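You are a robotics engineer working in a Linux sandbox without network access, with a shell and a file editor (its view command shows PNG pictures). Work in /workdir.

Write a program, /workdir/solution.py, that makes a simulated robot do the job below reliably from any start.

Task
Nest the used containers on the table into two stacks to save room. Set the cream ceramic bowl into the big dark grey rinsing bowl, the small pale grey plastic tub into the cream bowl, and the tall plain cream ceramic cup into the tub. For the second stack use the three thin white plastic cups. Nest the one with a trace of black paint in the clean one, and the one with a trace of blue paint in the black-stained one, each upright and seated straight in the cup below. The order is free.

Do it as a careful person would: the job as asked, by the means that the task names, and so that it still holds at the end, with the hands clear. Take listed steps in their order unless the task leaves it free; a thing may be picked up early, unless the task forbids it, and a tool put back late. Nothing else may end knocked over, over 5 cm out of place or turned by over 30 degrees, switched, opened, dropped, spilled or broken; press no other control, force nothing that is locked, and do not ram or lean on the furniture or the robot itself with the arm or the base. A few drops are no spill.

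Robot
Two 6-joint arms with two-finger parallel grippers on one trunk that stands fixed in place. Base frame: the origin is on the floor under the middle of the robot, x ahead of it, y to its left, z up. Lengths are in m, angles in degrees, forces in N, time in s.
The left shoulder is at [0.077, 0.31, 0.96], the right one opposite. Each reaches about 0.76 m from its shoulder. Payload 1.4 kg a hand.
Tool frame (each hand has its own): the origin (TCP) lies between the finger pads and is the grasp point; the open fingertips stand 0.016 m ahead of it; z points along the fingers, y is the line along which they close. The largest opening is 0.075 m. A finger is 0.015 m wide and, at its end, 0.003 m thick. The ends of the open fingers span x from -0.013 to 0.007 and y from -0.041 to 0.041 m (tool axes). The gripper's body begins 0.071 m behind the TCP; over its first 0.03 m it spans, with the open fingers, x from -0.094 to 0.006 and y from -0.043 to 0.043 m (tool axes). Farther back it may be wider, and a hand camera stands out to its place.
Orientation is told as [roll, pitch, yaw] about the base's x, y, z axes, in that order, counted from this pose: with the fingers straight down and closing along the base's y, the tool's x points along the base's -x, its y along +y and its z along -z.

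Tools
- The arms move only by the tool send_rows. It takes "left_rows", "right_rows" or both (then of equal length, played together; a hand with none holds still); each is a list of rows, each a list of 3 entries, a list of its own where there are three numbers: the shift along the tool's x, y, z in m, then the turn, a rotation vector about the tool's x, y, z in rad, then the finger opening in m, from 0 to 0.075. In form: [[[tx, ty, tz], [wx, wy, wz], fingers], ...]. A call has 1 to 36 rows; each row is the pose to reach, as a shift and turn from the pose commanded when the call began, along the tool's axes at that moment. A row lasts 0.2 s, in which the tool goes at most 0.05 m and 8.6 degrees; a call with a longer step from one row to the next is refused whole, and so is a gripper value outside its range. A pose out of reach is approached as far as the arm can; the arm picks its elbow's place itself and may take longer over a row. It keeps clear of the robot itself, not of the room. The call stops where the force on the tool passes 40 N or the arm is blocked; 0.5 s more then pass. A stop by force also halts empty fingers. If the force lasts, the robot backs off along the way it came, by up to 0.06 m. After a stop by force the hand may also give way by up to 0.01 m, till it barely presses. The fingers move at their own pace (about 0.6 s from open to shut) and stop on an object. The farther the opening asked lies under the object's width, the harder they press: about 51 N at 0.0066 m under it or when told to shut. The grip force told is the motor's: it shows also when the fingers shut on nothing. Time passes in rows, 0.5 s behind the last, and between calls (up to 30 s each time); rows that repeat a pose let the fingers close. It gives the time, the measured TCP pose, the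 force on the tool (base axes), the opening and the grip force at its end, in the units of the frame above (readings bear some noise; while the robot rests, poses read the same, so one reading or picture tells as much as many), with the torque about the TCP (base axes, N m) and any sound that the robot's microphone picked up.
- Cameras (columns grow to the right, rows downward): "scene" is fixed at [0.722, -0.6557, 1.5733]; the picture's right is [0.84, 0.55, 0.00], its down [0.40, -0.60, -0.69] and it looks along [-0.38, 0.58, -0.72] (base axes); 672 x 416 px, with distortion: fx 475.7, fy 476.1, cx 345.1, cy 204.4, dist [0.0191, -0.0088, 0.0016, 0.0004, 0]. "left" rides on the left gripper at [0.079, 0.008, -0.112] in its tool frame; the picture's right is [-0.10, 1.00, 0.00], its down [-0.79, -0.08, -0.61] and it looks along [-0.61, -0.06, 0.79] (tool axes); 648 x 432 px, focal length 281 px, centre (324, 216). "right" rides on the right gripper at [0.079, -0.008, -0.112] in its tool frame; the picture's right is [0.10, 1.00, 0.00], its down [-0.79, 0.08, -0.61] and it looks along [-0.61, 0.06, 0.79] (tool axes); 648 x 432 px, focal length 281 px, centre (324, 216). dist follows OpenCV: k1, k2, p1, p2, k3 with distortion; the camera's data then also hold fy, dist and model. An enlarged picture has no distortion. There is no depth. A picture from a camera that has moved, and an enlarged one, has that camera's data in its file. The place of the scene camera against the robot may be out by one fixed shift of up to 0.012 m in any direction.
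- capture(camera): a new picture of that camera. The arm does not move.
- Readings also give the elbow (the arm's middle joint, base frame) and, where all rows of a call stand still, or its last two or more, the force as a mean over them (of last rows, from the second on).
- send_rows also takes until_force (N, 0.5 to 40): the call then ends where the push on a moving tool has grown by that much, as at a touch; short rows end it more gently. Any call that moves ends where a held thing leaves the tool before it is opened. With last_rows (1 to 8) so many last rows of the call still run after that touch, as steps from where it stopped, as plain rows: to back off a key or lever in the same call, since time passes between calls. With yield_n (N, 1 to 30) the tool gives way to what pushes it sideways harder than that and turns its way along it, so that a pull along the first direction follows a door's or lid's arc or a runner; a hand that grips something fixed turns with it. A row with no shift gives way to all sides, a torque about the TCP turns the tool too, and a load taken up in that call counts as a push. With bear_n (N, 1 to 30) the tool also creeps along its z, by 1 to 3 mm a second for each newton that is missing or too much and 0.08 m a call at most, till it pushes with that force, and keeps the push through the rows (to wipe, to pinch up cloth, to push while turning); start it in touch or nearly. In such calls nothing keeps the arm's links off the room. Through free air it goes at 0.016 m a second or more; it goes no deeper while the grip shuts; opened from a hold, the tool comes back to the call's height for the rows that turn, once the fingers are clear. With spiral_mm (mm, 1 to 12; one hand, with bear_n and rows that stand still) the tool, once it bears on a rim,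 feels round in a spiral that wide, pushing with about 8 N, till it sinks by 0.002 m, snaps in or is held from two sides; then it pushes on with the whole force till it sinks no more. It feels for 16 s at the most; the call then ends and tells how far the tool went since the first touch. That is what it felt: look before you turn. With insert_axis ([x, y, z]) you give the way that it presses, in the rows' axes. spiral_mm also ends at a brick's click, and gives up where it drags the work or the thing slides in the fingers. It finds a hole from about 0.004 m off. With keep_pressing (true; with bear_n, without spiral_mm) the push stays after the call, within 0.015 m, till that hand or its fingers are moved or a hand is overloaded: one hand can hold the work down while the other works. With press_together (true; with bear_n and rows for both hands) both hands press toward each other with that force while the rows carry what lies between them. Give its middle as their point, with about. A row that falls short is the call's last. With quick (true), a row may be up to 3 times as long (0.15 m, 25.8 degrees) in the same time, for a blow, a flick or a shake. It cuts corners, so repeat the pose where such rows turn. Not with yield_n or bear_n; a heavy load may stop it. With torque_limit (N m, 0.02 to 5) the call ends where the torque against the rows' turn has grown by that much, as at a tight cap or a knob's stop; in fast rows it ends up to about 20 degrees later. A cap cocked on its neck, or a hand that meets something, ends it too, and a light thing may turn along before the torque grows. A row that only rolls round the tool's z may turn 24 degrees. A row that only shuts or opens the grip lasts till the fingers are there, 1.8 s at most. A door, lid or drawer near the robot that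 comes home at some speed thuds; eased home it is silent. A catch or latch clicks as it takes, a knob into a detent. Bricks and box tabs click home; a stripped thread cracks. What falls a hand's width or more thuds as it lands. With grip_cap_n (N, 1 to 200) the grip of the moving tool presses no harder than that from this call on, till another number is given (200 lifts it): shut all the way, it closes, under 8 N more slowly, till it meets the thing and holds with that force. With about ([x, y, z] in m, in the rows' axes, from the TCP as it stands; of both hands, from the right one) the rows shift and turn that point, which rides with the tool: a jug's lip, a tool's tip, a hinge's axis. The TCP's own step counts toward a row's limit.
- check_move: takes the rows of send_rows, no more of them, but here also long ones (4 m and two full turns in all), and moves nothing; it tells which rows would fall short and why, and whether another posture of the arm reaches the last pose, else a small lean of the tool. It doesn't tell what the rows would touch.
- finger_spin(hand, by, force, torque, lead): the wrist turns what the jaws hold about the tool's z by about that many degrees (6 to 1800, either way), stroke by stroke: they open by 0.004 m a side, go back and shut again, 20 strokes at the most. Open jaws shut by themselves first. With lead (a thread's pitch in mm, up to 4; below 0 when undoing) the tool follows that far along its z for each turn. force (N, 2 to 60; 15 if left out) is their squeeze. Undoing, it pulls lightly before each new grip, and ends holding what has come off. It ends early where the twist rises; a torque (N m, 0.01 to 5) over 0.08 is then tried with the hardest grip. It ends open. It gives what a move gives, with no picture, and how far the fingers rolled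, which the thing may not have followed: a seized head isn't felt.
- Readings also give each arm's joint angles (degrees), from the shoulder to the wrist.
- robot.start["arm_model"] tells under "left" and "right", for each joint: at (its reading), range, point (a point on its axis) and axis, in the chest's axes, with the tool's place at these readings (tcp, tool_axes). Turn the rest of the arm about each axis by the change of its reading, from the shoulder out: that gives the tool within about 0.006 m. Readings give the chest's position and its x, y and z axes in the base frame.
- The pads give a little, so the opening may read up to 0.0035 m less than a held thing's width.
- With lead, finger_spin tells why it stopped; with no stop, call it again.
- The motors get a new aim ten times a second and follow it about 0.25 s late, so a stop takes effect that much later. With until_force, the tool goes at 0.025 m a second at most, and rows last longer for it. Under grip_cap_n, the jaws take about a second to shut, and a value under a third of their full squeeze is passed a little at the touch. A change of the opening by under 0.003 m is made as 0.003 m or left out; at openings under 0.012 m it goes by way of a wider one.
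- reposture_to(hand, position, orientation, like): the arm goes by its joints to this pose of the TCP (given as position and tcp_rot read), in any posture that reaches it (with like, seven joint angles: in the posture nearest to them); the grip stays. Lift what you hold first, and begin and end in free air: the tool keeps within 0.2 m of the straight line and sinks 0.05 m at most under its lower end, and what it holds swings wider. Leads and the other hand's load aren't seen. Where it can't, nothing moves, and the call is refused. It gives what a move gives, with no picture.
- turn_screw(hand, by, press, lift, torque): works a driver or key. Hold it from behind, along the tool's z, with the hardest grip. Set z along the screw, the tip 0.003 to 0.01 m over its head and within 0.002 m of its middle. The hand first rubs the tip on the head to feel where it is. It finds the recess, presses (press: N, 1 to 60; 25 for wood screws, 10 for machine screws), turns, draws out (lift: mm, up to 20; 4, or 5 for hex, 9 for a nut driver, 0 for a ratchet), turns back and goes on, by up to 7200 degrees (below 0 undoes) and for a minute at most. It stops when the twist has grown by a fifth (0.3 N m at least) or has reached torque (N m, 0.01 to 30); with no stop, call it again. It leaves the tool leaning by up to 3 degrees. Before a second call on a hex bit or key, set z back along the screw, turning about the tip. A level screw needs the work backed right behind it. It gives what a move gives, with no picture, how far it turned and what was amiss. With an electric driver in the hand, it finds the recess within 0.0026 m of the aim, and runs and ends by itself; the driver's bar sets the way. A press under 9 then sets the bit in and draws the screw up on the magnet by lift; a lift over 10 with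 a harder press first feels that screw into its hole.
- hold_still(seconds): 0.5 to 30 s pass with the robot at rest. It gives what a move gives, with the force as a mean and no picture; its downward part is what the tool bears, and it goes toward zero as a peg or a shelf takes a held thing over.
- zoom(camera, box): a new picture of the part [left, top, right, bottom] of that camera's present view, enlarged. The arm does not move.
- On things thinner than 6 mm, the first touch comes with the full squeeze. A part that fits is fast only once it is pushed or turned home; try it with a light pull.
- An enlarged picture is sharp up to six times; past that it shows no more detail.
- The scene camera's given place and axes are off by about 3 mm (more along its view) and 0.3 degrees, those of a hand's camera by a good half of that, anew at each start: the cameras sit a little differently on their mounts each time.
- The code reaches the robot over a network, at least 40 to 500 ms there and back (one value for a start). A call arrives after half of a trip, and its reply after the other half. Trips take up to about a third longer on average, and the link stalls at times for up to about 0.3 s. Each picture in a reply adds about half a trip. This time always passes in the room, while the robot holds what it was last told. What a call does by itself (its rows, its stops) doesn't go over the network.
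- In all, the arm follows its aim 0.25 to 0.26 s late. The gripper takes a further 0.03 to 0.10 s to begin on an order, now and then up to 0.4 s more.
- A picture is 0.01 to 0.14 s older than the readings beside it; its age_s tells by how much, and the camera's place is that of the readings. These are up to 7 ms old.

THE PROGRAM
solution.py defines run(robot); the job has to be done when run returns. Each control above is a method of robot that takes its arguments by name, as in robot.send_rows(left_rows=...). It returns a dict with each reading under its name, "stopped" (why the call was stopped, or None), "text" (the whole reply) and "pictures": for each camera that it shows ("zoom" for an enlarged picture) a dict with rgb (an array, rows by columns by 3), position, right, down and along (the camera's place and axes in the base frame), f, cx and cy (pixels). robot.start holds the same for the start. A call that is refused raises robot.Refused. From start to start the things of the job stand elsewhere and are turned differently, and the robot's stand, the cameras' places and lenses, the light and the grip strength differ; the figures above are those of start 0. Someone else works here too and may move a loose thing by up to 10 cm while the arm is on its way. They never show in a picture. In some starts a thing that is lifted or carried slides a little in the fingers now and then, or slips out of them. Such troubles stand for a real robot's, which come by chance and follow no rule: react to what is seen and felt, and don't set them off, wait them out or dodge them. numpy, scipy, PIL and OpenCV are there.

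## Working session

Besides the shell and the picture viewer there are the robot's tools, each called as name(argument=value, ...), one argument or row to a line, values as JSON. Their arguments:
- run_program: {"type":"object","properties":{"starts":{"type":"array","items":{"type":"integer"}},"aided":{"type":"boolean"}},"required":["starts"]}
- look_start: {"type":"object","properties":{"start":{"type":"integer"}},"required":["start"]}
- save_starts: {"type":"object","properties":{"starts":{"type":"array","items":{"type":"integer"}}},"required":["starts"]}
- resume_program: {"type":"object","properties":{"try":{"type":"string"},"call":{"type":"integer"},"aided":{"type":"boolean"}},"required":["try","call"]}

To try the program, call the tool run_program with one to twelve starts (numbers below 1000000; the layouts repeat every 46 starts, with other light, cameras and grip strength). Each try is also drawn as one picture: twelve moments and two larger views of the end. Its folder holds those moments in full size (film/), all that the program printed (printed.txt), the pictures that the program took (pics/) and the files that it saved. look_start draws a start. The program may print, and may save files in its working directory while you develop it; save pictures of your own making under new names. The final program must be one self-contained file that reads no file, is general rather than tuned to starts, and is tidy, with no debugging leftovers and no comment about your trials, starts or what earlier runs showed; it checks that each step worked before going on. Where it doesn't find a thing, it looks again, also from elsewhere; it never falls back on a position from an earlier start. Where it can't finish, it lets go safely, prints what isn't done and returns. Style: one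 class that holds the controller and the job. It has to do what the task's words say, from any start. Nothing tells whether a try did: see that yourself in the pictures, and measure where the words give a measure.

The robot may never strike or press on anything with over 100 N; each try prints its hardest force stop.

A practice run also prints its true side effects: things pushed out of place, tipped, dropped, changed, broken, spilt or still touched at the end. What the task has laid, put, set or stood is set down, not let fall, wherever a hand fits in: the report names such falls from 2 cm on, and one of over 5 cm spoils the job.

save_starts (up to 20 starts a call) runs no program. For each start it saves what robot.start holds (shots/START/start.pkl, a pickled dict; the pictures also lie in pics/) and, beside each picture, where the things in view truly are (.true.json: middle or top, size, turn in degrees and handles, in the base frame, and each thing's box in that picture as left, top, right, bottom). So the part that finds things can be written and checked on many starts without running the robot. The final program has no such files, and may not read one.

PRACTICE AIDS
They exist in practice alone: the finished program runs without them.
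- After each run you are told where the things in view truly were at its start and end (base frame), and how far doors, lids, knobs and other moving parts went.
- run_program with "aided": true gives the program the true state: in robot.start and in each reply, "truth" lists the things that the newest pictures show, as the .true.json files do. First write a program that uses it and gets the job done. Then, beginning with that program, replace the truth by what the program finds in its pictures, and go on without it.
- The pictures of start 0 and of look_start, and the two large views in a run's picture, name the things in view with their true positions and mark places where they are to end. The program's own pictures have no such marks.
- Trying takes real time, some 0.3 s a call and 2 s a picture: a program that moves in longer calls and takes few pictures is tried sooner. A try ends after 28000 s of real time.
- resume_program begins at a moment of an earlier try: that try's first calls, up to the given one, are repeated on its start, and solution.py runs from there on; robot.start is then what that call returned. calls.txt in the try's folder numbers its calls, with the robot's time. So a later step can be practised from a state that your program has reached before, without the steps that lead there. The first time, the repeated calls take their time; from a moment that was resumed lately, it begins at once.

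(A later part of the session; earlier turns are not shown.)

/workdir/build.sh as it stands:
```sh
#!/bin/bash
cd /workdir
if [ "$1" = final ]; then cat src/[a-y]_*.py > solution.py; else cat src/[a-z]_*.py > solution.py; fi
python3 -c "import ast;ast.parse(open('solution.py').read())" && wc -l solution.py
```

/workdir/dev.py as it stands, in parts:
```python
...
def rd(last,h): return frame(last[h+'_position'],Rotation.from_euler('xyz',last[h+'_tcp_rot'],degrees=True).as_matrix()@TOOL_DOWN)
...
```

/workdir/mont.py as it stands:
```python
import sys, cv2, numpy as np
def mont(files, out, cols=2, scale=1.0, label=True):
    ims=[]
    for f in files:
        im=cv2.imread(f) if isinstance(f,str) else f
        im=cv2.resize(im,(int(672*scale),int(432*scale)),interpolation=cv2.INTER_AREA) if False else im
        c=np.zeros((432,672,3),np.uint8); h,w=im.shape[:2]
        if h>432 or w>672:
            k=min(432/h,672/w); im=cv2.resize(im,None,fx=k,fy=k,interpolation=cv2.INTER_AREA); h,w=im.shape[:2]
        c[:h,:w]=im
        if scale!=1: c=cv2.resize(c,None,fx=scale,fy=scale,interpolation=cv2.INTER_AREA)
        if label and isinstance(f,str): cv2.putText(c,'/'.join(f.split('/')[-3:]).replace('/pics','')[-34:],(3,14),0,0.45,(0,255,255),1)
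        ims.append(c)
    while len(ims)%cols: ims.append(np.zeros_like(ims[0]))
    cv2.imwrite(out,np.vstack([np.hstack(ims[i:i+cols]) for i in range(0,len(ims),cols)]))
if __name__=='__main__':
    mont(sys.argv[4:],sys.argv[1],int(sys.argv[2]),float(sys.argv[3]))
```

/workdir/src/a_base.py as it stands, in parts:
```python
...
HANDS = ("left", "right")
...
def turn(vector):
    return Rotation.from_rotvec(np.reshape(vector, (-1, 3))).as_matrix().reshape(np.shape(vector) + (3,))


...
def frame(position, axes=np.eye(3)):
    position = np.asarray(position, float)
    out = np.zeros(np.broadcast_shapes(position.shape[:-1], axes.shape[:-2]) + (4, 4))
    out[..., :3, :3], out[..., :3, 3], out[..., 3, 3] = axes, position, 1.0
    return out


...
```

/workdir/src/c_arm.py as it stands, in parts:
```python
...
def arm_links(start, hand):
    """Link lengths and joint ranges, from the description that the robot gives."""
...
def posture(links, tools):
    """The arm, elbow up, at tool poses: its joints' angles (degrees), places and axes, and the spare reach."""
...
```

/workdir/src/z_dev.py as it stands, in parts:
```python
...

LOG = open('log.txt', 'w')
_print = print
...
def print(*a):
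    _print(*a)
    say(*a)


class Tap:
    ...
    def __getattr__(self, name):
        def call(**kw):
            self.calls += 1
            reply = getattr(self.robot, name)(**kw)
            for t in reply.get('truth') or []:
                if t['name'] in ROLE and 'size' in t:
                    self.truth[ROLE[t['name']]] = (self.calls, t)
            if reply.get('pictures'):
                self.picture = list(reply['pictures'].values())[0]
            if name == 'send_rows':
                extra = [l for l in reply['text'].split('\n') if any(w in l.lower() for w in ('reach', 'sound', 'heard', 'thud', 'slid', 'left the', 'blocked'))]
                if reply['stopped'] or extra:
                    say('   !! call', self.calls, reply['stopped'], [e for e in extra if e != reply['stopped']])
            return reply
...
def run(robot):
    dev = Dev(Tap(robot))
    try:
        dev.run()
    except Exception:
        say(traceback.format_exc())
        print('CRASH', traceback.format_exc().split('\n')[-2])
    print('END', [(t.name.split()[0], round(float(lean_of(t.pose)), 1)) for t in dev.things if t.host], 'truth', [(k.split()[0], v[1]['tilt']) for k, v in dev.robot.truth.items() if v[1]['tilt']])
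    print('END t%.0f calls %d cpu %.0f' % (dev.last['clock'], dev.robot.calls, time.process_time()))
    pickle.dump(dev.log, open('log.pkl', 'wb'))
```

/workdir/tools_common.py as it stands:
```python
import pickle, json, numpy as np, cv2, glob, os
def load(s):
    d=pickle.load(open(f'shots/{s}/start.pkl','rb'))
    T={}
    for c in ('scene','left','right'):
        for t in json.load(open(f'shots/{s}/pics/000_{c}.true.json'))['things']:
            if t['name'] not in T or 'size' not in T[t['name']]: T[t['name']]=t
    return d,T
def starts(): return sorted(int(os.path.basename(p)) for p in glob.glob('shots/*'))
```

run_program(
  starts=[1,2,6,7],
  aided=true,
)

```text
start 1: the program ran to its end; ended at 328 s after 231 calls; force stops 0; side effects: none; picture: runs/011_start1/film.png
truly, at the start (base frame, m): blank bowl middle [0.388, 0.277, 0.778], turned 175.0 degrees; grey rinsing bowl middle [0.398, 0.077, 0.782], turned -90.0 degrees; shard tub middle [0.53, 0.25, 0.78], turned -90.0 degrees; blank cup middle [0.68, -0.031, 0.795], turned 58.0 degrees; black paint cup middle [0.379, -0.169, 0.778], turned -26.0 degrees; mixing cup middle [0.506, -0.126, 0.778], turned 59.0 degrees; blue paint cup middle [0.423, -0.317, 0.778], turned 79.0 degrees; kitchen scale tare button middle [0.618, 0.219, 0.769], slid to -0.0 (shut 0.0, open 0.002); wooden stirring stick middle [0.65, 0.16, 0.754], turned 0.0 degrees
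truly, at the end (base frame, m): blank bowl middle [0.401, 0.071, 0.788], turned 121.0 degrees; grey rinsing bowl middle [0.401, 0.075, 0.782], turned -89.0 degrees; shard tub middle [0.402, 0.071, 0.805], turned -116.0 degrees; blank cup middle [0.402, 0.071, 0.824], turned 57.0 degrees; black paint cup middle [0.506, -0.124, 0.809], turned -28.0 degrees; mixing cup middle [0.506, -0.124, 0.778], turned 59.0 degrees; blue paint cup middle [0.506, -0.124, 0.841], turned 100.0 degrees; blank tile middle [0.4, -0.6, 0.754], turned -90.0 degrees; blank tile middle [0.4, -0.73, 0.754], turned -90.0 degrees
truly, parts that move: kitchen scale tare button slides from 0 (shut) to 2 (open) mm: -0 at the start, -0 to -0 on the way, -0 at the end; lilac turntable turns from 0 (shut) to 360 (open) degrees: -0 at the start, -0 to -0 on the way, -0 at the end
Setback: the bowl is no longer where it was.
  at c115 t162
  regain c117 ['bowl'] [405. 355. 805.] lean 0
END [('black', 1.5), ('mug', 2.6), ('tub', 0.9), ('blue', 1.5), ('bowl', 1.6)] truth [('bowl', 1), ('tub', 3), ('mug', 3), ('blue', 1)]
END t326 calls 231 cpu 53

start 2: the program ran to its end; ended at 285 s after 210 calls; force stops 0; side effects: none; picture: runs/011_start2/film.png
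truly, at the start (base frame, m): blank bowl middle [0.413, 0.242, 0.778], turned 147.0 degrees; grey rinsing bowl middle [0.425, -0.087, 0.782], turned -16.0 degrees; shard tub middle [0.58, 0.15, 0.78], turned -90.0 degrees; blank cup middle [0.696, -0.097, 0.795], turned 172.0 degrees; black paint cup middle [0.469, -0.426, 0.778], turned 162.0 degrees; mixing cup middle [0.5, -0.305, 0.778], turned -148.0 degrees; blue paint cup middle [0.56, -0.453, 0.778], turned -95.0 degrees
truly, at the end (base frame, m): blank bowl middle [0.429, -0.088, 0.786], turned 90.0 degrees; grey rinsing bowl middle [0.426, -0.088, 0.782], turned -15.0 degrees; shard tub middle [0.429, -0.087, 0.804], turned -124.0 degrees; blank cup middle [0.428, -0.088, 0.822], turned 172.0 degrees; black paint cup middle [0.505, -0.306, 0.81], turned 173.0 degrees; mixing cup middle [0.505, -0.306, 0.778], turned -148.0 degrees; blue paint cup middle [0.505, -0.306, 0.841], turned -84.0 degrees; blank tile middle [0.45, -0.7, 0.754], turned -90.0 degrees
truly, parts that move: lilac turntable turns from 0 (shut) to 360 (open) degrees: -0 at the start, -0 to -0 on the way, -0 at the end; kitchen scale tare button slides from 0 (shut) to 2 (open) mm: -0 at the start, -0 to -0 on the way, -0 at the end
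END [('tub', 0.8), ('bowl', 2.7), ('mug', 3.1), ('black', 2.0), ('blue', 1.1)] truth [('bowl', 2), ('tub', 3), ('mug', 3), ('blue', 1)]
END t284 calls 210 cpu 47

start 6: the program ran to its end; ended at 438 s after 256 calls; force stops 0; side effects: none; picture: runs/011_start6/film.png
truly, at the start (base frame, m): blank bowl middle [0.674, 0.286, 0.778], turned -28.0 degrees; grey rinsing bowl middle [0.549, 0.109, 0.782], turned -63.0 degrees; shard tub middle [0.764, 0.156, 0.78], turned -135.0 degrees; blank cup middle [0.641, -0.271, 0.795], turned 37.0 degrees; black paint cup middle [0.315, -0.049, 0.778], turned 81.0 degrees; mixing cup middle [0.475, -0.105, 0.778], turned -8.0 degrees; blue paint cup middle [0.31, -0.193, 0.778], turned 30.0 degrees; blank tile middle [0.071, -0.354, 0.754], turned -135.0 degrees; leopard spotted pot middle [0.396, -0.449, 0.845], turned -135.0 degrees
truly, at the end (base frame, m): blank bowl middle [0.55, 0.104, 0.788], turned -58.0 degrees; grey rinsing bowl middle [0.549, 0.109, 0.782], turned -63.0 degrees; shard tub middle [0.55, 0.107, 0.806], turned -142.0 degrees; blank cup middle [0.55, 0.107, 0.824], turned 57.0 degrees; black paint cup middle [0.476, -0.097, 0.809], turned 62.0 degrees; mixing cup middle [0.476, -0.097, 0.778], turned -10.0 degrees; blue paint cup middle [0.476, -0.097, 0.841], turned 40.0 degrees; lid middle [0.29, -0.788, 0.893], turned -145.0 degrees; foam dabber middle [0.275, -0.622, 0.756], turned -29.0 degrees; water jug middle [0.163, -0.841, 0.822], turned -125.0 degrees; paint bottle middle [0.29, -0.788, 0.824], turned -145.0 degrees; blank tile middle [0.071, -0.354, 0.754], turned -135.0 degrees; leopard spotted pot middle [0.396, -0.449, 0.845], turned -135.0 degrees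; blank plate middle [0.0, -0.792, 0.76], turned -135.0 degrees; lilac turntable middle [0.378, -0.454, 0.782], turned to -0.0 degrees (shut 0.0, open 360.0); banding wheel middle [0.378, -0.454, 0.761], turned -135.0 degrees
truly, parts that move: lilac turntable turns from 0 (shut) to 360 (open) degrees: -0 at the start, -0 to -0 on the way, -0 at the end; kitchen scale tare button slides from 0 (shut) to 2 (open) mm: -0 at the start, -0 to -0 on the way, -0 at the end
Setback: the mug catches on the tub.
  at c207 t359
Setback: the mug catches on the tub.
  at c222 t383
END [('bowl', 1.2), ('tub', 2.6), ('mug', 0.9), ('black', 0.5), ('blue', 1.6)] truth [('bowl', 3), ('tub', 1), ('mug', 1), ('black', 1), ('blue', 1)]
END t436 calls 256 cpu 55

start 7: the program ran to its end; ended at 345 s after 222 calls; force stops 0; side effects: none; picture: runs/011_start7/film.png
truly, at the start (base frame, m): blank bowl middle [0.396, 0.242, 0.778], turned -28.0 degrees; grey rinsing bowl middle [0.408, -0.073, 0.782], turned -105.0 degrees; shard tub middle [0.58, 0.1, 0.78], turned -90.0 degrees; blank cup middle [0.79, -0.234, 0.795], turned -85.0 degrees; black paint cup middle [0.362, -0.402, 0.778], turned -5.0 degrees; mixing cup middle [0.542, -0.268, 0.778], turned 18.0 degrees; blue paint cup middle [0.495, -0.44, 0.778], turned 175.0 degrees
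truly, at the end (base frame, m): blank bowl middle [0.406, -0.079, 0.789], turned -71.0 degrees; grey rinsing bowl middle [0.408, -0.073, 0.782], turned -105.0 degrees; shard tub middle [0.407, -0.079, 0.807], turned -136.0 degrees; blank cup middle [0.407, -0.079, 0.825], turned -27.0 degrees; black paint cup middle [0.543, -0.266, 0.809], turned 17.0 degrees; mixing cup middle [0.543, -0.266, 0.778], turned 19.0 degrees; blue paint cup middle [0.543, -0.267, 0.841], turned -168.0 degrees
truly, parts that move: lilac turntable turns from 0 (shut) to 360 (open) degrees: -0 at the start, -0 to -0 on the way, -0 at the end; kitchen scale tare button slides from 0 (shut) to 2 (open) mm: -0 at the start, -0 to -0 on the way, -0 at the end
END [('mug', 0.6), ('black', 1.4), ('tub', 4.3), ('bowl', 2.7), ('blue', 1.5)] truth [('bowl', 1), ('tub', 1), ('mug', 1), ('black', 1), ('blue', 1)]
END t344 calls 222 cpu 51
```

```bash
cd /workdir && cat > lg.sh <<'E'
#!/bin/bash
# lg.sh run from to
awk -v a=$2 -v b=$3 '{ if (match($0,/c[0-9]+ /)) c=substr($0,RSTART+1,RLENGTH-2)+0; if (c>=a && c<=b) print }' runs/$1/log.txt | sed 's/  */ /g; s/\[ /[/g; s/\. / /g' | cut -c1-${4:-230}
E
chmod +x lg.sh; ./lg.sh 011_start6 185 245; grep -c . runs/011_start6/log.txt; grep PLAN runs/011_start6/log.txt
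```

```text
c187 t324 r grasp:1202 sup0.73/158 d[-1 1.6 -0.7] [-0.1 0.1 -0 ] w40.7 g0 F[-3 1 2.] 
 place mug True 0.72/157 [-0 -0 -0.]
c190 t329 r grasp:1206 sup0.73/75 d[0.2 0.3 0.5] [0.1 -0.1 0 ] w40.7 g0 F[0 1 3.] 
 place mug True 0.73/75 [0 0 -0.1]
 c190 grasp [-2.1 -0.5 0.1] F [0 1 3.]
c194 t336 r advance:1404 sup0.00/0 d[0 -0 -0.] [-0 -0 -0.] w8.0 g57 F[0 0 -5.] | grip0.77/65 [-0.8 0.9 1.5] [1.2 -1 1 ] lean0.8 z0.7786 mug@[636 -271.] z0.777 t1 y34
c198 t345 r place:1254 sup0.69/91 d[0.9 1.3 0.3] [0.3 -0.1 0.3] w7.6 g57 F[0 0 1.] | grip0.77/66 [-0.3 0.2 0.3] [-0 0.2 -0.3] lean1.7 z0.8787 mug@[493 4.] z0.878 t2 y63
 place tub True 0.72/91 [0.2 0.7 -0.3]
c200 t348 r place:1256 sup0.79/44 d[0.6 -1.2 -1.3] [0.2 0.2 -0.2] w7.6 g57 F[-11 -10 -5.] | grip0.74/66 [-0 -0.1 -0.1] [-0.7 -0 -0.4] lean0.5 z0.8634 mug@[550 106.] z0.862 t0 y63
 place tub True 0.83/43 [-0 0.5 0 ]
c203 t352 r place:1259 sup0.79/68 d[1 1.3 -0.4] [-0 -0.1 -0 ] w7.6 g57 F[4 2 -0.] | grip0.75/66 [0.2 -0 0.1] [-0.9 -0.3 -1 ] lean0.3 z0.8471 mug@[549 109.] z0.847 t1 y63
 place tub True 0.80/69 [-0.8 -0.7 0.4]
 c204 entry [-0.6 -0.5 52.6] F [6 5 -1.]
 c205 down [-0.8 -0.9 -1.9] F [-1 -2 -4.]
 c206 down [2.6 2.1 6.4] F [5 3 -1.]
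 c207 down [1.6 2.8 10.7] F [4 2 1.]
Setback: the mug catches on the tub.
 at c207 t359
c212 t367 r place:1254 sup0.70/81 d[-0.7 0.3 -0.1] [0.1 0.1 0.4] w7.2 g57 F[2 1 -3.] | grip0.67/120 [-0.2 0.7 1.6] [0.7 -1.4 0.5] lean1.3 z0.8693 mug@[483 10.] z0.869 t3 y59
 place tub True 0.71/82 [-0.2 -0.1 0.1]
c215 t372 r place:1256 sup0.83/53 d[0.1 -0.2 -0.5] [0.1 0.1 -0.1] w7.2 g57 F[-1 -3 -2.] | grip0.69/121 [1 -0.5 -0.1] [-1 -1.1 0.1] lean0.9 z0.8623 mug@[547 106.] z0.862 t1 y59
 place tub True 0.85/54 [-0.2 -0.1 0.1]
c218 t376 r place:1259 sup0.81/79 d[0.3 -0.5 0.4] [-0.1 -0.1 -0 ] w7.2 g57 F[2 1 -1.] | grip0.69/121 [-0.8 0.5 -0 ] [-0.4 1.1 -1.4] lean1.3 z0.8506 mug@[547 106.] z0.849 t1 y59
 place tub True 0.81/78 [-0.2 -0.1 0.1]
 c220 entry [-1.4 -0.7 50.2] F [2 2 -3.]
 c221 down [1.2 1.8 7.6] F [9 8 -1.]
 c222 down [3 2.5 13.4] F [2 2 0.]
Setback: the mug catches on the tub.
 at c222 t383
c227 t390 r place:1254 sup0.63/130 d[-0.7 -0.6 0 ] [0.3 0.1 0.3] w6.8 g57 F[5 4 -1.] | grip0.64/126 [0.7 0.1 1.1] [-0.2 -4.8 0.1] lean5.0 z0.8663 mug@[484 10.] z0.866 t6 y57
 place tub True 0.69/112 [-0.4 -0.4 0.3]
c230 t394 r place:1256 sup0.84/95 d[-0.9 -1.3 -0.2] [-0.3 -0 -0 ] w6.8 g58 F[-0 -2 -2.] | grip0.70/125 [0 0 -0.] [-0.2 -0 -0 ] lean0.2 z0.8636 mug@[535 96.] z0.862 t1 y57
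 place tub True 0.85/95 [0.2 0.1 -0.2]
c233 t398 r place:1259 sup0.83/108 d[-0.5 0.6 0.3] [-0 -0 -0.] w6.8 g57 F[-4 -4 -2.] | grip0.68/125 [0.1 -0 -0.1] [1.1 0 1.1] lean0.3 z0.8502 mug@[540 103.] z0.848 t1 y57
 place tub True 0.84/108 [0.1 0 -0.1]
 c239 entry [-4.9 -4.1 66.1] F [6 5 -0.]
 c240 down [-2.7 -0.7 5.4] F [-9 -8 -4.]
 c241 down [-0.2 -1 -0.5] F [1 1 -2.]
 c242 down [0.9 0.9 3.7] F [-0 -1 -0.]
 c243 down [1.6 1.3 1.5] F [3 3 0.]
 c244 down [1.9 0.6 -1.5] F [5 4 -0.]
c245 t416 r place:1270 sup0.55/219 d[-0.6 2.1 1.2] [-0.3 -0.3 -0.1] w6.8 g57 F[5 4 -0.] | grip0.63/96 [0 -0 -0.1] [-0.2 -1 0.2] lean1.0 z0.7884 tub@[551 108.] z0.776 t4 y-142 mug@[549 109.] z0.786 t1 y57
 place tub True 0.57/221 [0.3 0.8 -1.1]
177
PLAN black cup True ('right', 20, -1, (1.0, 0), 0.01)
PLAN blue cup True ('right', 20, -1, (1.0, 0), 0.01)
PLAN bowl True ('left', 20, 1, (1.0, 0), 1.4)
PLAN tub True ('left', 60, -1, (1.0, 0), 8.27)
PLAN tub False ('left', 55, -1, (0.7, 15), 4.77)
PLAN tub True ('left', 50, 1, (1.0, 0), 1.32)
PLAN mug True ('right', 50, -1, (1.0, 0), 1.43)
```

```bash
cd /workdir && sed -n 203,209p runs/011_start6/calls.txt | cut -c1-200; python3 - <<'E'
s=open('/workdir/src/z_dev.py').read()
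s=s.replace("            if name == 'send_rows':\n","            if name == 'send_rows':\n                MOVES.append((self.calls, kw, {k: v for k, v in reply.items() if k not in ('pictures', 'truth')}))\n")
s=s.replace("LOG = open(","MOVES = []\nLOG = open(")
s=s.replace("    pickle.dump(dev.log,","    pickle.dump(({k: v for k, v in robot.start.items() if k not in ('pictures', 'truth')}, MOVES), open('moves.pkl', 'wb'))\n    pickle.dump(dev.log,")
open('/workdir/src/z_dev.py','w').write(s)
E
./build.sh
```

```text
203 352.7 s capture
204 354.7 s send_rows
205 356.0 s send_rows
206 357.5 s send_rows
207 359.2 s send_rows
208 361.5 s send_rows
209 363.2 s send_rows
1602 solution.py
```

run_program(
  starts=[6,8,9,10],
  aided=true,
)

```text
start 6: the program ran to its end; ended at 653 s after 381 calls; force stops 0; side effects: none; picture: runs/012_start6/film.png
truly, at the start (base frame, m): blank bowl middle [0.674, 0.286, 0.778], turned -28.0 degrees; grey rinsing bowl middle [0.549, 0.109, 0.782], turned -63.0 degrees; shard tub middle [0.764, 0.156, 0.78], turned -135.0 degrees; blank cup middle [0.641, -0.271, 0.795], turned 37.0 degrees; black paint cup middle [0.315, -0.049, 0.778], turned 81.0 degrees; mixing cup middle [0.475, -0.105, 0.778], turned -8.0 degrees; blue paint cup middle [0.31, -0.193, 0.778], turned 30.0 degrees; blank tile middle [0.071, -0.354, 0.754], turned -135.0 degrees; leopard spotted pot middle [0.396, -0.449, 0.845], turned -135.0 degrees
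truly, at the end (base frame, m): blank bowl middle [0.564, 0.109, 0.786], turned -60.0 degrees; grey rinsing bowl middle [0.563, 0.111, 0.782], turned -61.0 degrees; shard tub middle [0.563, 0.112, 0.803], turned -131.0 degrees; blank cup middle [0.563, 0.111, 0.821], turned 118.0 degrees; black paint cup middle [0.475, -0.103, 0.809], turned 64.0 degrees; mixing cup middle [0.475, -0.103, 0.778], turned -8.0 degrees; blue paint cup middle [0.474, -0.103, 0.841], turned 39.0 degrees; lid middle [0.29, -0.788, 0.893], turned -145.0 degrees; foam dabber middle [0.275, -0.622, 0.756], turned -29.0 degrees; water jug middle [0.163, -0.841, 0.822], turned -125.0 degrees; paint bottle middle [0.29, -0.788, 0.824], turned -145.0 degrees; blank tile middle [0.071, -0.354, 0.754], turned -135.0 degrees; leopard spotted pot middle [0.396, -0.449, 0.845], turned -135.0 degrees; blank plate middle [0.0, -0.792, 0.76], turned -135.0 degrees; lilac turntable middle [0.378, -0.454, 0.782], turned to -0.0 degrees (shut 0.0, open 360.0); banding wheel middle [0.378, -0.454, 0.761], turned -135.0 degrees
truly, parts that move: lilac turntable turns from 0 (shut) to 360 (open) degrees: -0 at the start, -0 to -0 on the way, -0 at the end; kitchen scale tare button slides from 0 (shut) to 2 (open) mm: -0 at the start, -0 to -0 on the way, -0 at the end
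Setback: the tub catches on the bowl.
  at c169 t291
Setback: the mug catches on the tub.
  at c229 t391
Setback: the basin is no longer where it was.
  at c248 t420
  regain c255 ['basin', 'bowl', 'tub'] [551. 117. 810.] lean 0
Setback: the basin is no longer where it was.
  at c270 t452
  regain c298 ['basin', 'bowl', 'tub'] [553. 117. 812.] lean 1
Setback: the mug doesn't sit straight.
  at c343 t592
END [('mug', 3.6), ('black', 0.9), ('blue', 1.7), ('bowl', 4.6), ('tub', 5.2)] truth [('bowl', 2), ('tub', 4), ('mug', 4), ('blue', 2)]
END t652 calls 381 cpu 74

start 8: the program ran to its end; ended at 368 s after 253 calls; force stops 0; side effects: none; picture: runs/012_start8/film.png
truly, at the start (base frame, m): blank bowl middle [0.7, 0.373, 0.778], turned 4.0 degrees; grey rinsing bowl middle [0.552, 0.103, 0.782], turned 128.0 degrees; shard tub middle [0.764, 0.156, 0.78], turned -135.0 degrees; blank cup middle [0.65, -0.131, 0.795], turned 54.0 degrees; black paint cup middle [0.368, 0.064, 0.778], turned 76.0 degrees; mixing cup middle [0.392, -0.069, 0.778], turned 173.0 degrees; blue paint cup middle [0.269, -0.163, 0.778], turned 19.0 degrees; blank tile middle [0.071, -0.354, 0.754], turned -135.0 degrees; leopard spotted pot middle [0.396, -0.449, 0.845], turned -135.0 degrees
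truly, at the end (base frame, m): blank bowl middle [0.568, 0.102, 0.787], turned -32.0 degrees; grey rinsing bowl middle [0.565, 0.106, 0.782], turned 125.0 degrees; shard tub middle [0.567, 0.105, 0.804], turned -144.0 degrees; blank cup middle [0.567, 0.104, 0.823], turned 84.0 degrees; black paint cup middle [0.392, -0.07, 0.809], turned 70.0 degrees; mixing cup middle [0.392, -0.071, 0.778], turned 173.0 degrees; blue paint cup middle [0.393, -0.07, 0.841], turned 42.0 degrees; foam dabber middle [0.275, -0.622, 0.756], turned -29.0 degrees; water jug middle [0.163, -0.841, 0.822], turned -125.0 degrees; paint bottle middle [0.29, -0.788, 0.824], turned -145.0 degrees; blank tile middle [0.071, -0.354, 0.754], turned -135.0 degrees; leopard spotted pot middle [0.396, -0.449, 0.845], turned -135.0 degrees; blank plate middle [0.0, -0.792, 0.76], turned -135.0 degrees; lilac turntable middle [0.378, -0.454, 0.782], turned to -0.0 degrees (shut 0.0, open 360.0); banding wheel middle [0.378, -0.454, 0.761], turned -135.0 degrees; small test tile middle [0.442, -0.669, 0.752], turned -117.0 degrees
truly, parts that move: lilac turntable turns from 0 (shut) to 360 (open) degrees: -0 at the start, -0 to -0 on the way, -0 at the end; kitchen scale tare button slides from 0 (shut) to 2 (open) mm: -0 at the start, -0 to -0 on the way, -0 at the end
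Setback: the mug doesn't sit straight.
  at c211 t310
END [('mug', 2.0), ('blue', 0.3), ('bowl', 3.0), ('black', 1.4), ('tub', 7.2)] truth [('bowl', 3), ('tub', 2), ('mug', 2), ('black', 1)]
END t367 calls 253 cpu 51

start 9: the program ran to its end; ended at 374 s after 261 calls; force stops 0; side effects: black cup tipped; blue cup tipped; mixing cup tipped; mixing cup was pushed out of place; picture: runs/012_start9/film.png
truly, at the start (base frame, m): blank bowl middle [0.472, 0.407, 0.778], turned -106.0 degrees; grey rinsing bowl middle [0.51, 0.05, 0.782], turned -90.0 degrees; shard tub middle [0.58, 0.25, 0.78], turned -90.0 degrees; blank cup middle [0.749, -0.167, 0.795], turned -3.0 degrees; black paint cup middle [0.414, -0.139, 0.778], turned -40.0 degrees; mixing cup middle [0.571, -0.123, 0.778], turned -113.0 degrees; blue paint cup middle [0.489, -0.318, 0.778], turned 175.0 degrees
truly, at the end (base frame, m): blank bowl middle [0.511, 0.047, 0.79], turned -150.0 degrees; grey rinsing bowl middle [0.511, 0.049, 0.782], turned -90.0 degrees; shard tub middle [0.512, 0.047, 0.807], turned -108.0 degrees; blank cup middle [0.511, 0.046, 0.826], turned 28.0 degrees; black paint cup middle [0.511, -0.121, 0.783], turned -98.0 degrees; mixing cup middle [0.542, -0.129, 0.78], turned -106.0 degrees; blue paint cup middle [0.481, -0.114, 0.786], turned -113.0 degrees; blank tile middle [0.45, -0.6, 0.754], turned -90.0 degrees; blank tile middle [0.45, -0.73, 0.754], turned -90.0 degrees
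truly, parts that move: kitchen scale tare button slides from 0 (shut) to 2 (open) mm: -0 at the start, -0 to -0 on the way, -0 at the end; lilac turntable turns from 0 (shut) to 360 (open) degrees: -0 at the start, -0 to -0 on the way, -0 at the end
Setback: the clean cup is no longer where it was.
  at c216 t306
Not done: the black cup isn't in the clean cup.
Not done: the blue cup isn't in the black cup.
END [('mug', 3.3), ('tub', 1.3), ('bowl', 0.9)] truth [('bowl', 1), ('tub', 3), ('mug', 3), ('black', 84), ('clean', 84), ('blue', 85)]
END t374 calls 261 cpu 61

start 10: the program ran to its end; ended at 273 s after 199 calls; force stops 3, the hardest at 40 N; side effects: none; picture: runs/012_start10/film.png
truly, at the start (base frame, m): blank bowl middle [0.426, 0.282, 0.778], turned -179.0 degrees; grey rinsing bowl middle [0.498, -0.018, 0.782], turned 7.0 degrees; shard tub middle [0.58, 0.2, 0.78], turned -90.0 degrees; blank cup middle [0.711, -0.02, 0.795], turned -38.0 degrees; black paint cup middle [0.358, -0.287, 0.778], turned 4.0 degrees; mixing cup middle [0.377, -0.196, 0.778], turned 92.0 degrees; blue paint cup middle [0.483, -0.359, 0.778], turned 30.0 degrees
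truly, at the end (base frame, m): blank bowl middle [0.503, -0.021, 0.787], turned 140.0 degrees; grey rinsing bowl middle [0.499, -0.022, 0.782], turned 7.0 degrees; shard tub middle [0.503, -0.022, 0.805], turned -123.0 degrees; blank cup middle [0.706, -0.017, 0.795], turned -38.0 degrees; black paint cup middle [0.377, -0.197, 0.809], turned 19.0 degrees; mixing cup middle [0.377, -0.196, 0.778], turned 93.0 degrees; blue paint cup middle [0.377, -0.197, 0.842], turned 56.0 degrees; wooden stirring stick middle [0.7, 0.11, 0.754], turned 0.0 degrees; kitchen scale tare button middle [0.668, 0.169, 0.769], slid to -0.0 (shut 0.0, open 0.002); kitchen scale middle [0.75, 0.23, 0.759], turned -86.0 degrees; paint bottle middle [1.07, -0.09, 0.824], turned -70.0 degrees; lid middle [1.07, -0.09, 0.893], turned -70.0 degrees; blank tile middle [0.45, -0.65, 0.754], turned -90.0 degrees
truly, parts that move: lilac turntable turns from 0 (shut) to 360 (open) degrees: -0 at the start, -0 to -0 on the way, -0 at the end; kitchen scale tare button slides from 0 (shut) to 2 (open) mm: -0 at the start, -0 to -0 on the way, -0 at the end
Setback: the left hand was stopped in row 2 (left hand): the force on the tool passed its limit at 40 N (the readings are from after the stop); the commanded pose is now the measured one.
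  at c168 t232
Setback: the mug is no longer where it was.
  at c171 t237
  regain c176 ['mug'] [709. -21. 838.] lean 1
Setback: the left hand was stopped in row 3 (left hand): the force on the tool passed its limit at 40 N (the readings are from after the stop); the commanded pose is now the measured one.
  at c183 t252
Setback: the mug is no longer where it was.
  at c187 t257
  regain c192 ['mug'] [706. -20. 839.] lean 1
Setback: the mug is no longer where it was.
  at c198 t270
CRASH <run_path>.Setback: the left hand was stopped in row 4 (left hand): the force on the tool passed its limit at 40 N (the readings are from after the stop); the commanded pose is now the measured one
END [('bowl', 2.3), ('tub', 4.1), ('black', 1.2), ('blue', 0.6)] truth [('bowl', 2), ('tub', 4), ('black', 1), ('blue', 1)]
END t273 calls 199 cpu 45
```

```bash
cd /workdir && ./lg.sh 012_start9 168 200 200 | grep -v "place .* True" | grep -v " down \| touch "; echo; ./lg.sh 012_start10 158 172 200
```

```text
c172 t242 r grasp:1199 sup0.61/138 d[-5 -2.5 1.3] [-0.3 -0.7 -0 ] w55.1 g0 F[0 -1 2.] 
c178 t250 r grasp:1202 sup0.49/52 d[-1.2 0.5 1.1] [0.1 0.2 0 ] w55.1 g0 F[2 0 -3.] 
c181 t253 r grasp:1206 sup0.80/59 d[-0.8 0.3 1.6] [-0.1 -0.1 0 ] w55.1 g1 F[-8 0 3.] 
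 c181 grasp [-3.2 0.5 -0.3] F [-8 0 3.]
c185 t260 r advance:1404 sup0.00/0 d[0 0 -0.] [0 0 -0.] w10.1 g59 F[7 2 -4.] | grip0.75/50 [-2.4 5.5 2.8] [2.6 -6.1 0.3] lean1.7 z0.7637 mug@[741 -166.] z0.760 t2 y0
c189 t267 r place:1254 sup0.31/95 d[0 0 -0.] [0 0 -0.] w9.7 g59 F[0 -1 1.] | grip0.65/50 [0 0.9 1.8] [1.1 -0.7 -0.6] lean3.2 z0.8805 mug@[470 -59.] z0.878 t4 y27 clean@[542 -129.] z0.753 t84 y-106 bla
 place tub None 0.00/0 [0 0 0.]
c192 t271 r place:1256 sup0.00/0 d[0 0 -0.] [0 0 -0.] w9.7 g59 F[-3 -3 -2.] | grip0.69/50 [-0.1 0.1 0.1] [0.1 0 -0 ] lean0.3 z0.8641 mug@[511 43.] z0.861 t1 y27
 place tub None 0.00/0 [0 0 0.]
c195 t274 r place:1259 sup0.00/0 d[0 0 -0.] [0 0 -0.] w9.7 g58 F[1 0 0.] | grip0.68/51 [-0.1 0.1 -0.1] [-0.3 -0.2 -0.1] lean0.2 z0.8496 mug@[512 45.] z0.847 t1 y27
 place tub None 0.00/0 [0 0 0.]
 c196 entry [0.2 1.2 60.4] F [-1 0 -0.]

 c158 touch [1.5 2.7] F [-1 2 2.]
c162 t222 l place:1274 sup0.63/844 d[0.7 0.6 -0.5] [-0 0.1 0 ] w28.9 g0 F[1 -0 -2.] tub@[503 -22.] z0.775 t4 y-123
 c162 seat [4.7 -1.1 14.8 4.1 74.5] F [1 -0 -2.]
PLAN mug True ('left', 60, 1, (1.0, 0), 3.25)
c165 t227 l grasp:1199 sup0.81/140 d[-4.9 0.2 -0.6] [0.1 -0.1 -0.3] w45.9 g0 F[1 -1 3.] 
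 place mug True 0.81/140 [0.3 -0.3 -0.2]
 !! call 168 stopped in row 2 (left hand): the force on the tool passed its limit at 40 N (the readings are from after the stop); the commanded pose is now the measured one []
Setback: the left hand was stopped in row 2 (left hand): the force on the tool passed its limit at 40 N (the readings are from after the stop); the commanded pose is now the measured one.
 at c168 t232
PLAN mug True ('left', 60, -1, (1.0, 0), 3.61)
c171 t237 l grasp:1199 sup0.16/205 d[0 -0 0.] [-0 0 0.] w45.9 g0 F[13 -6 0.] mug@[709 -18.] z0.750 t0 y-37
 place mug False 0.19/143 [0 0 0.]
Setback: the mug is no longer where it was.
 at c171 t237
c172 t237 l search_views:1101 sup0.16/34 d[0.2 -0 0 ] [-0 0 0.] w45.9 g0 F[13 -6 0.] 
```

```bash
cd /workdir && cat > joints.py <<'E'
exec(open('/workdir/dev.py').read())
start,M=pickle.load(open('runs/%s/moves.pkl'%sys.argv[1],'rb')); a,b=int(sys.argv[2]),int(sys.argv[3])
np.set_printoptions(precision=1)
cmd={h:rd(start,h) for h in HANDS}; L={h:arm_links(start,h) for h in HANDS}; prev={h:None for h in HANDS}; t=0
for c,kw,r in M:
    h='left' if 'left_rows' in kw else 'right'; rows=kw[h+'_rows']
    cmd[h]=cmd[h]@frame(rows[-1][0],turn(np.array(rows[-1][1])))
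    reset='commanded pose is now' in r['text'] or 'out of reach' in r['text']
    if reset: cmd[h]=rd(r,h)
    qc=posture(L[h],cmd[h]); q=posture(L[h],rd(r,h))
    if a<=c<=b and prev[h] is not None:
        print(c,h[0],len(rows),'%.1fs'%(r['clock']-t),'dcmd',qc.angles-prev[h][0],'dq',q.angles-prev[h][1],'lag',qc.angles-q.angles,'F',np.round(r[h+'_force']),'sp%.0f'%(qc.spare*1000),'RESET' if reset else '')
    prev[h]=(qc.angles,q.angles); t=r['clock']
E
python3 joints.py 012_start6 220 232 | sed 's/  */ /g; s/\[ /[/g'
```

```text
221 r 3 2.5s dcmd [0.2 0.5 1.5 -1.8 0.6 -0.3] dq [0.2 0.3 1.2 -1. 0.7 -0.2] lag [-0.2 0. -0.3 -2.6 0.3 -0.7] F [6. 4. 1.] sp19 
222 r 3 1.5s dcmd [-0.1 0.1 2.2 -2.6 -0.1 -0.1] dq [-0.1 0.9 1.9 -2.7 -0. 0. ] lag [-0.2 -0.7 0. -2.5 0.2 -0.8] F [3. 3. 0.] sp22 
224 r 2 2.3s dcmd [0.1 -0.1 0.8 -0.9 0.1 -0.3] dq [0.1 -0.2 1. -0.7 0. -0.5] lag [-0.1 -0.6 -0.2 -2.7 0.3 -0.6] F [2. 1. -1.] sp23 
225 r 2 1.3s dcmd [0. 0.2 1.6 -2.1 0. 0.3] dq [0. -0.2 2.4 -2.9 0.2 0.1] lag [-0.1 -0.3 -1. -2. 0.2 -0.4] F [4. 3. 0.] sp25 
226 r 3 1.5s dcmd [0. 0.5 1.3 -1.6 -0.1 0.2] dq [-0. 0.2 1.1 -1.6 -0.2 0.1] lag [-0.1 0.1 -0.7 -1.9 0.2 -0.3] F [2. 1. -1.] sp27 
227 r 4 1.7s dcmd [0. 0.7 2.1 -2.1 0. 0.1] dq [0. 0.5 2.2 -2.2 0.2 0. ] lag [-0.1 0.3 -0.7 -1.8 0.1 -0.2] F [-0. -0. 0.] sp30 
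228 r 3 1.5s dcmd [-0. 0.6 1.7 -2.1 -0.2 0.1] dq [-0.1 0.6 1.4 -1.6 -0.2 0.2] lag [0. 0.3 -0.5 -2.3 0.1 -0.4] F [2. 4. 1.] sp33 
229 r 3 1.5s dcmd [0.1 0.6 1.7 -2.4 0. -0.1] dq [0.1 0.1 1. -2.2 0. -0. ] lag [0. 0.8 0.2 -2.5 0.2 -0.5] F [-4. -3. 1.] sp36 
230 r 9 2.7s dcmd [0.1 -2.1 -10.3 12.4 0.1 0. ] dq [-0. 0.4 -8.7 11. -0.1 0.1] lag [0.1 -1.7 -1.5 -1.1 0.3 -0.5] F [-3. -2. -7.] sp21 
231 r 6 2.0s dcmd [0.1 -1.7 -3.2 2.1 0.1 -0.1] dq [0.2 -1. -4.2 3.2 0.2 -0. ] lag [-0. -2.4 -0.5 -2.2 0.2 -0.6] F [-0. -0. -5.] sp17 
232 r 2 1.4s dcmd [0. 0.5 -4.3 3.8 -0. 0. ] dq [-0.1 0.7 -5. 4.1 -0.1 -0.1] lag [0.1 -2.6 0.3 -2.5 0.3 -0.5] F [-2. -1. -5.] sp12 
```

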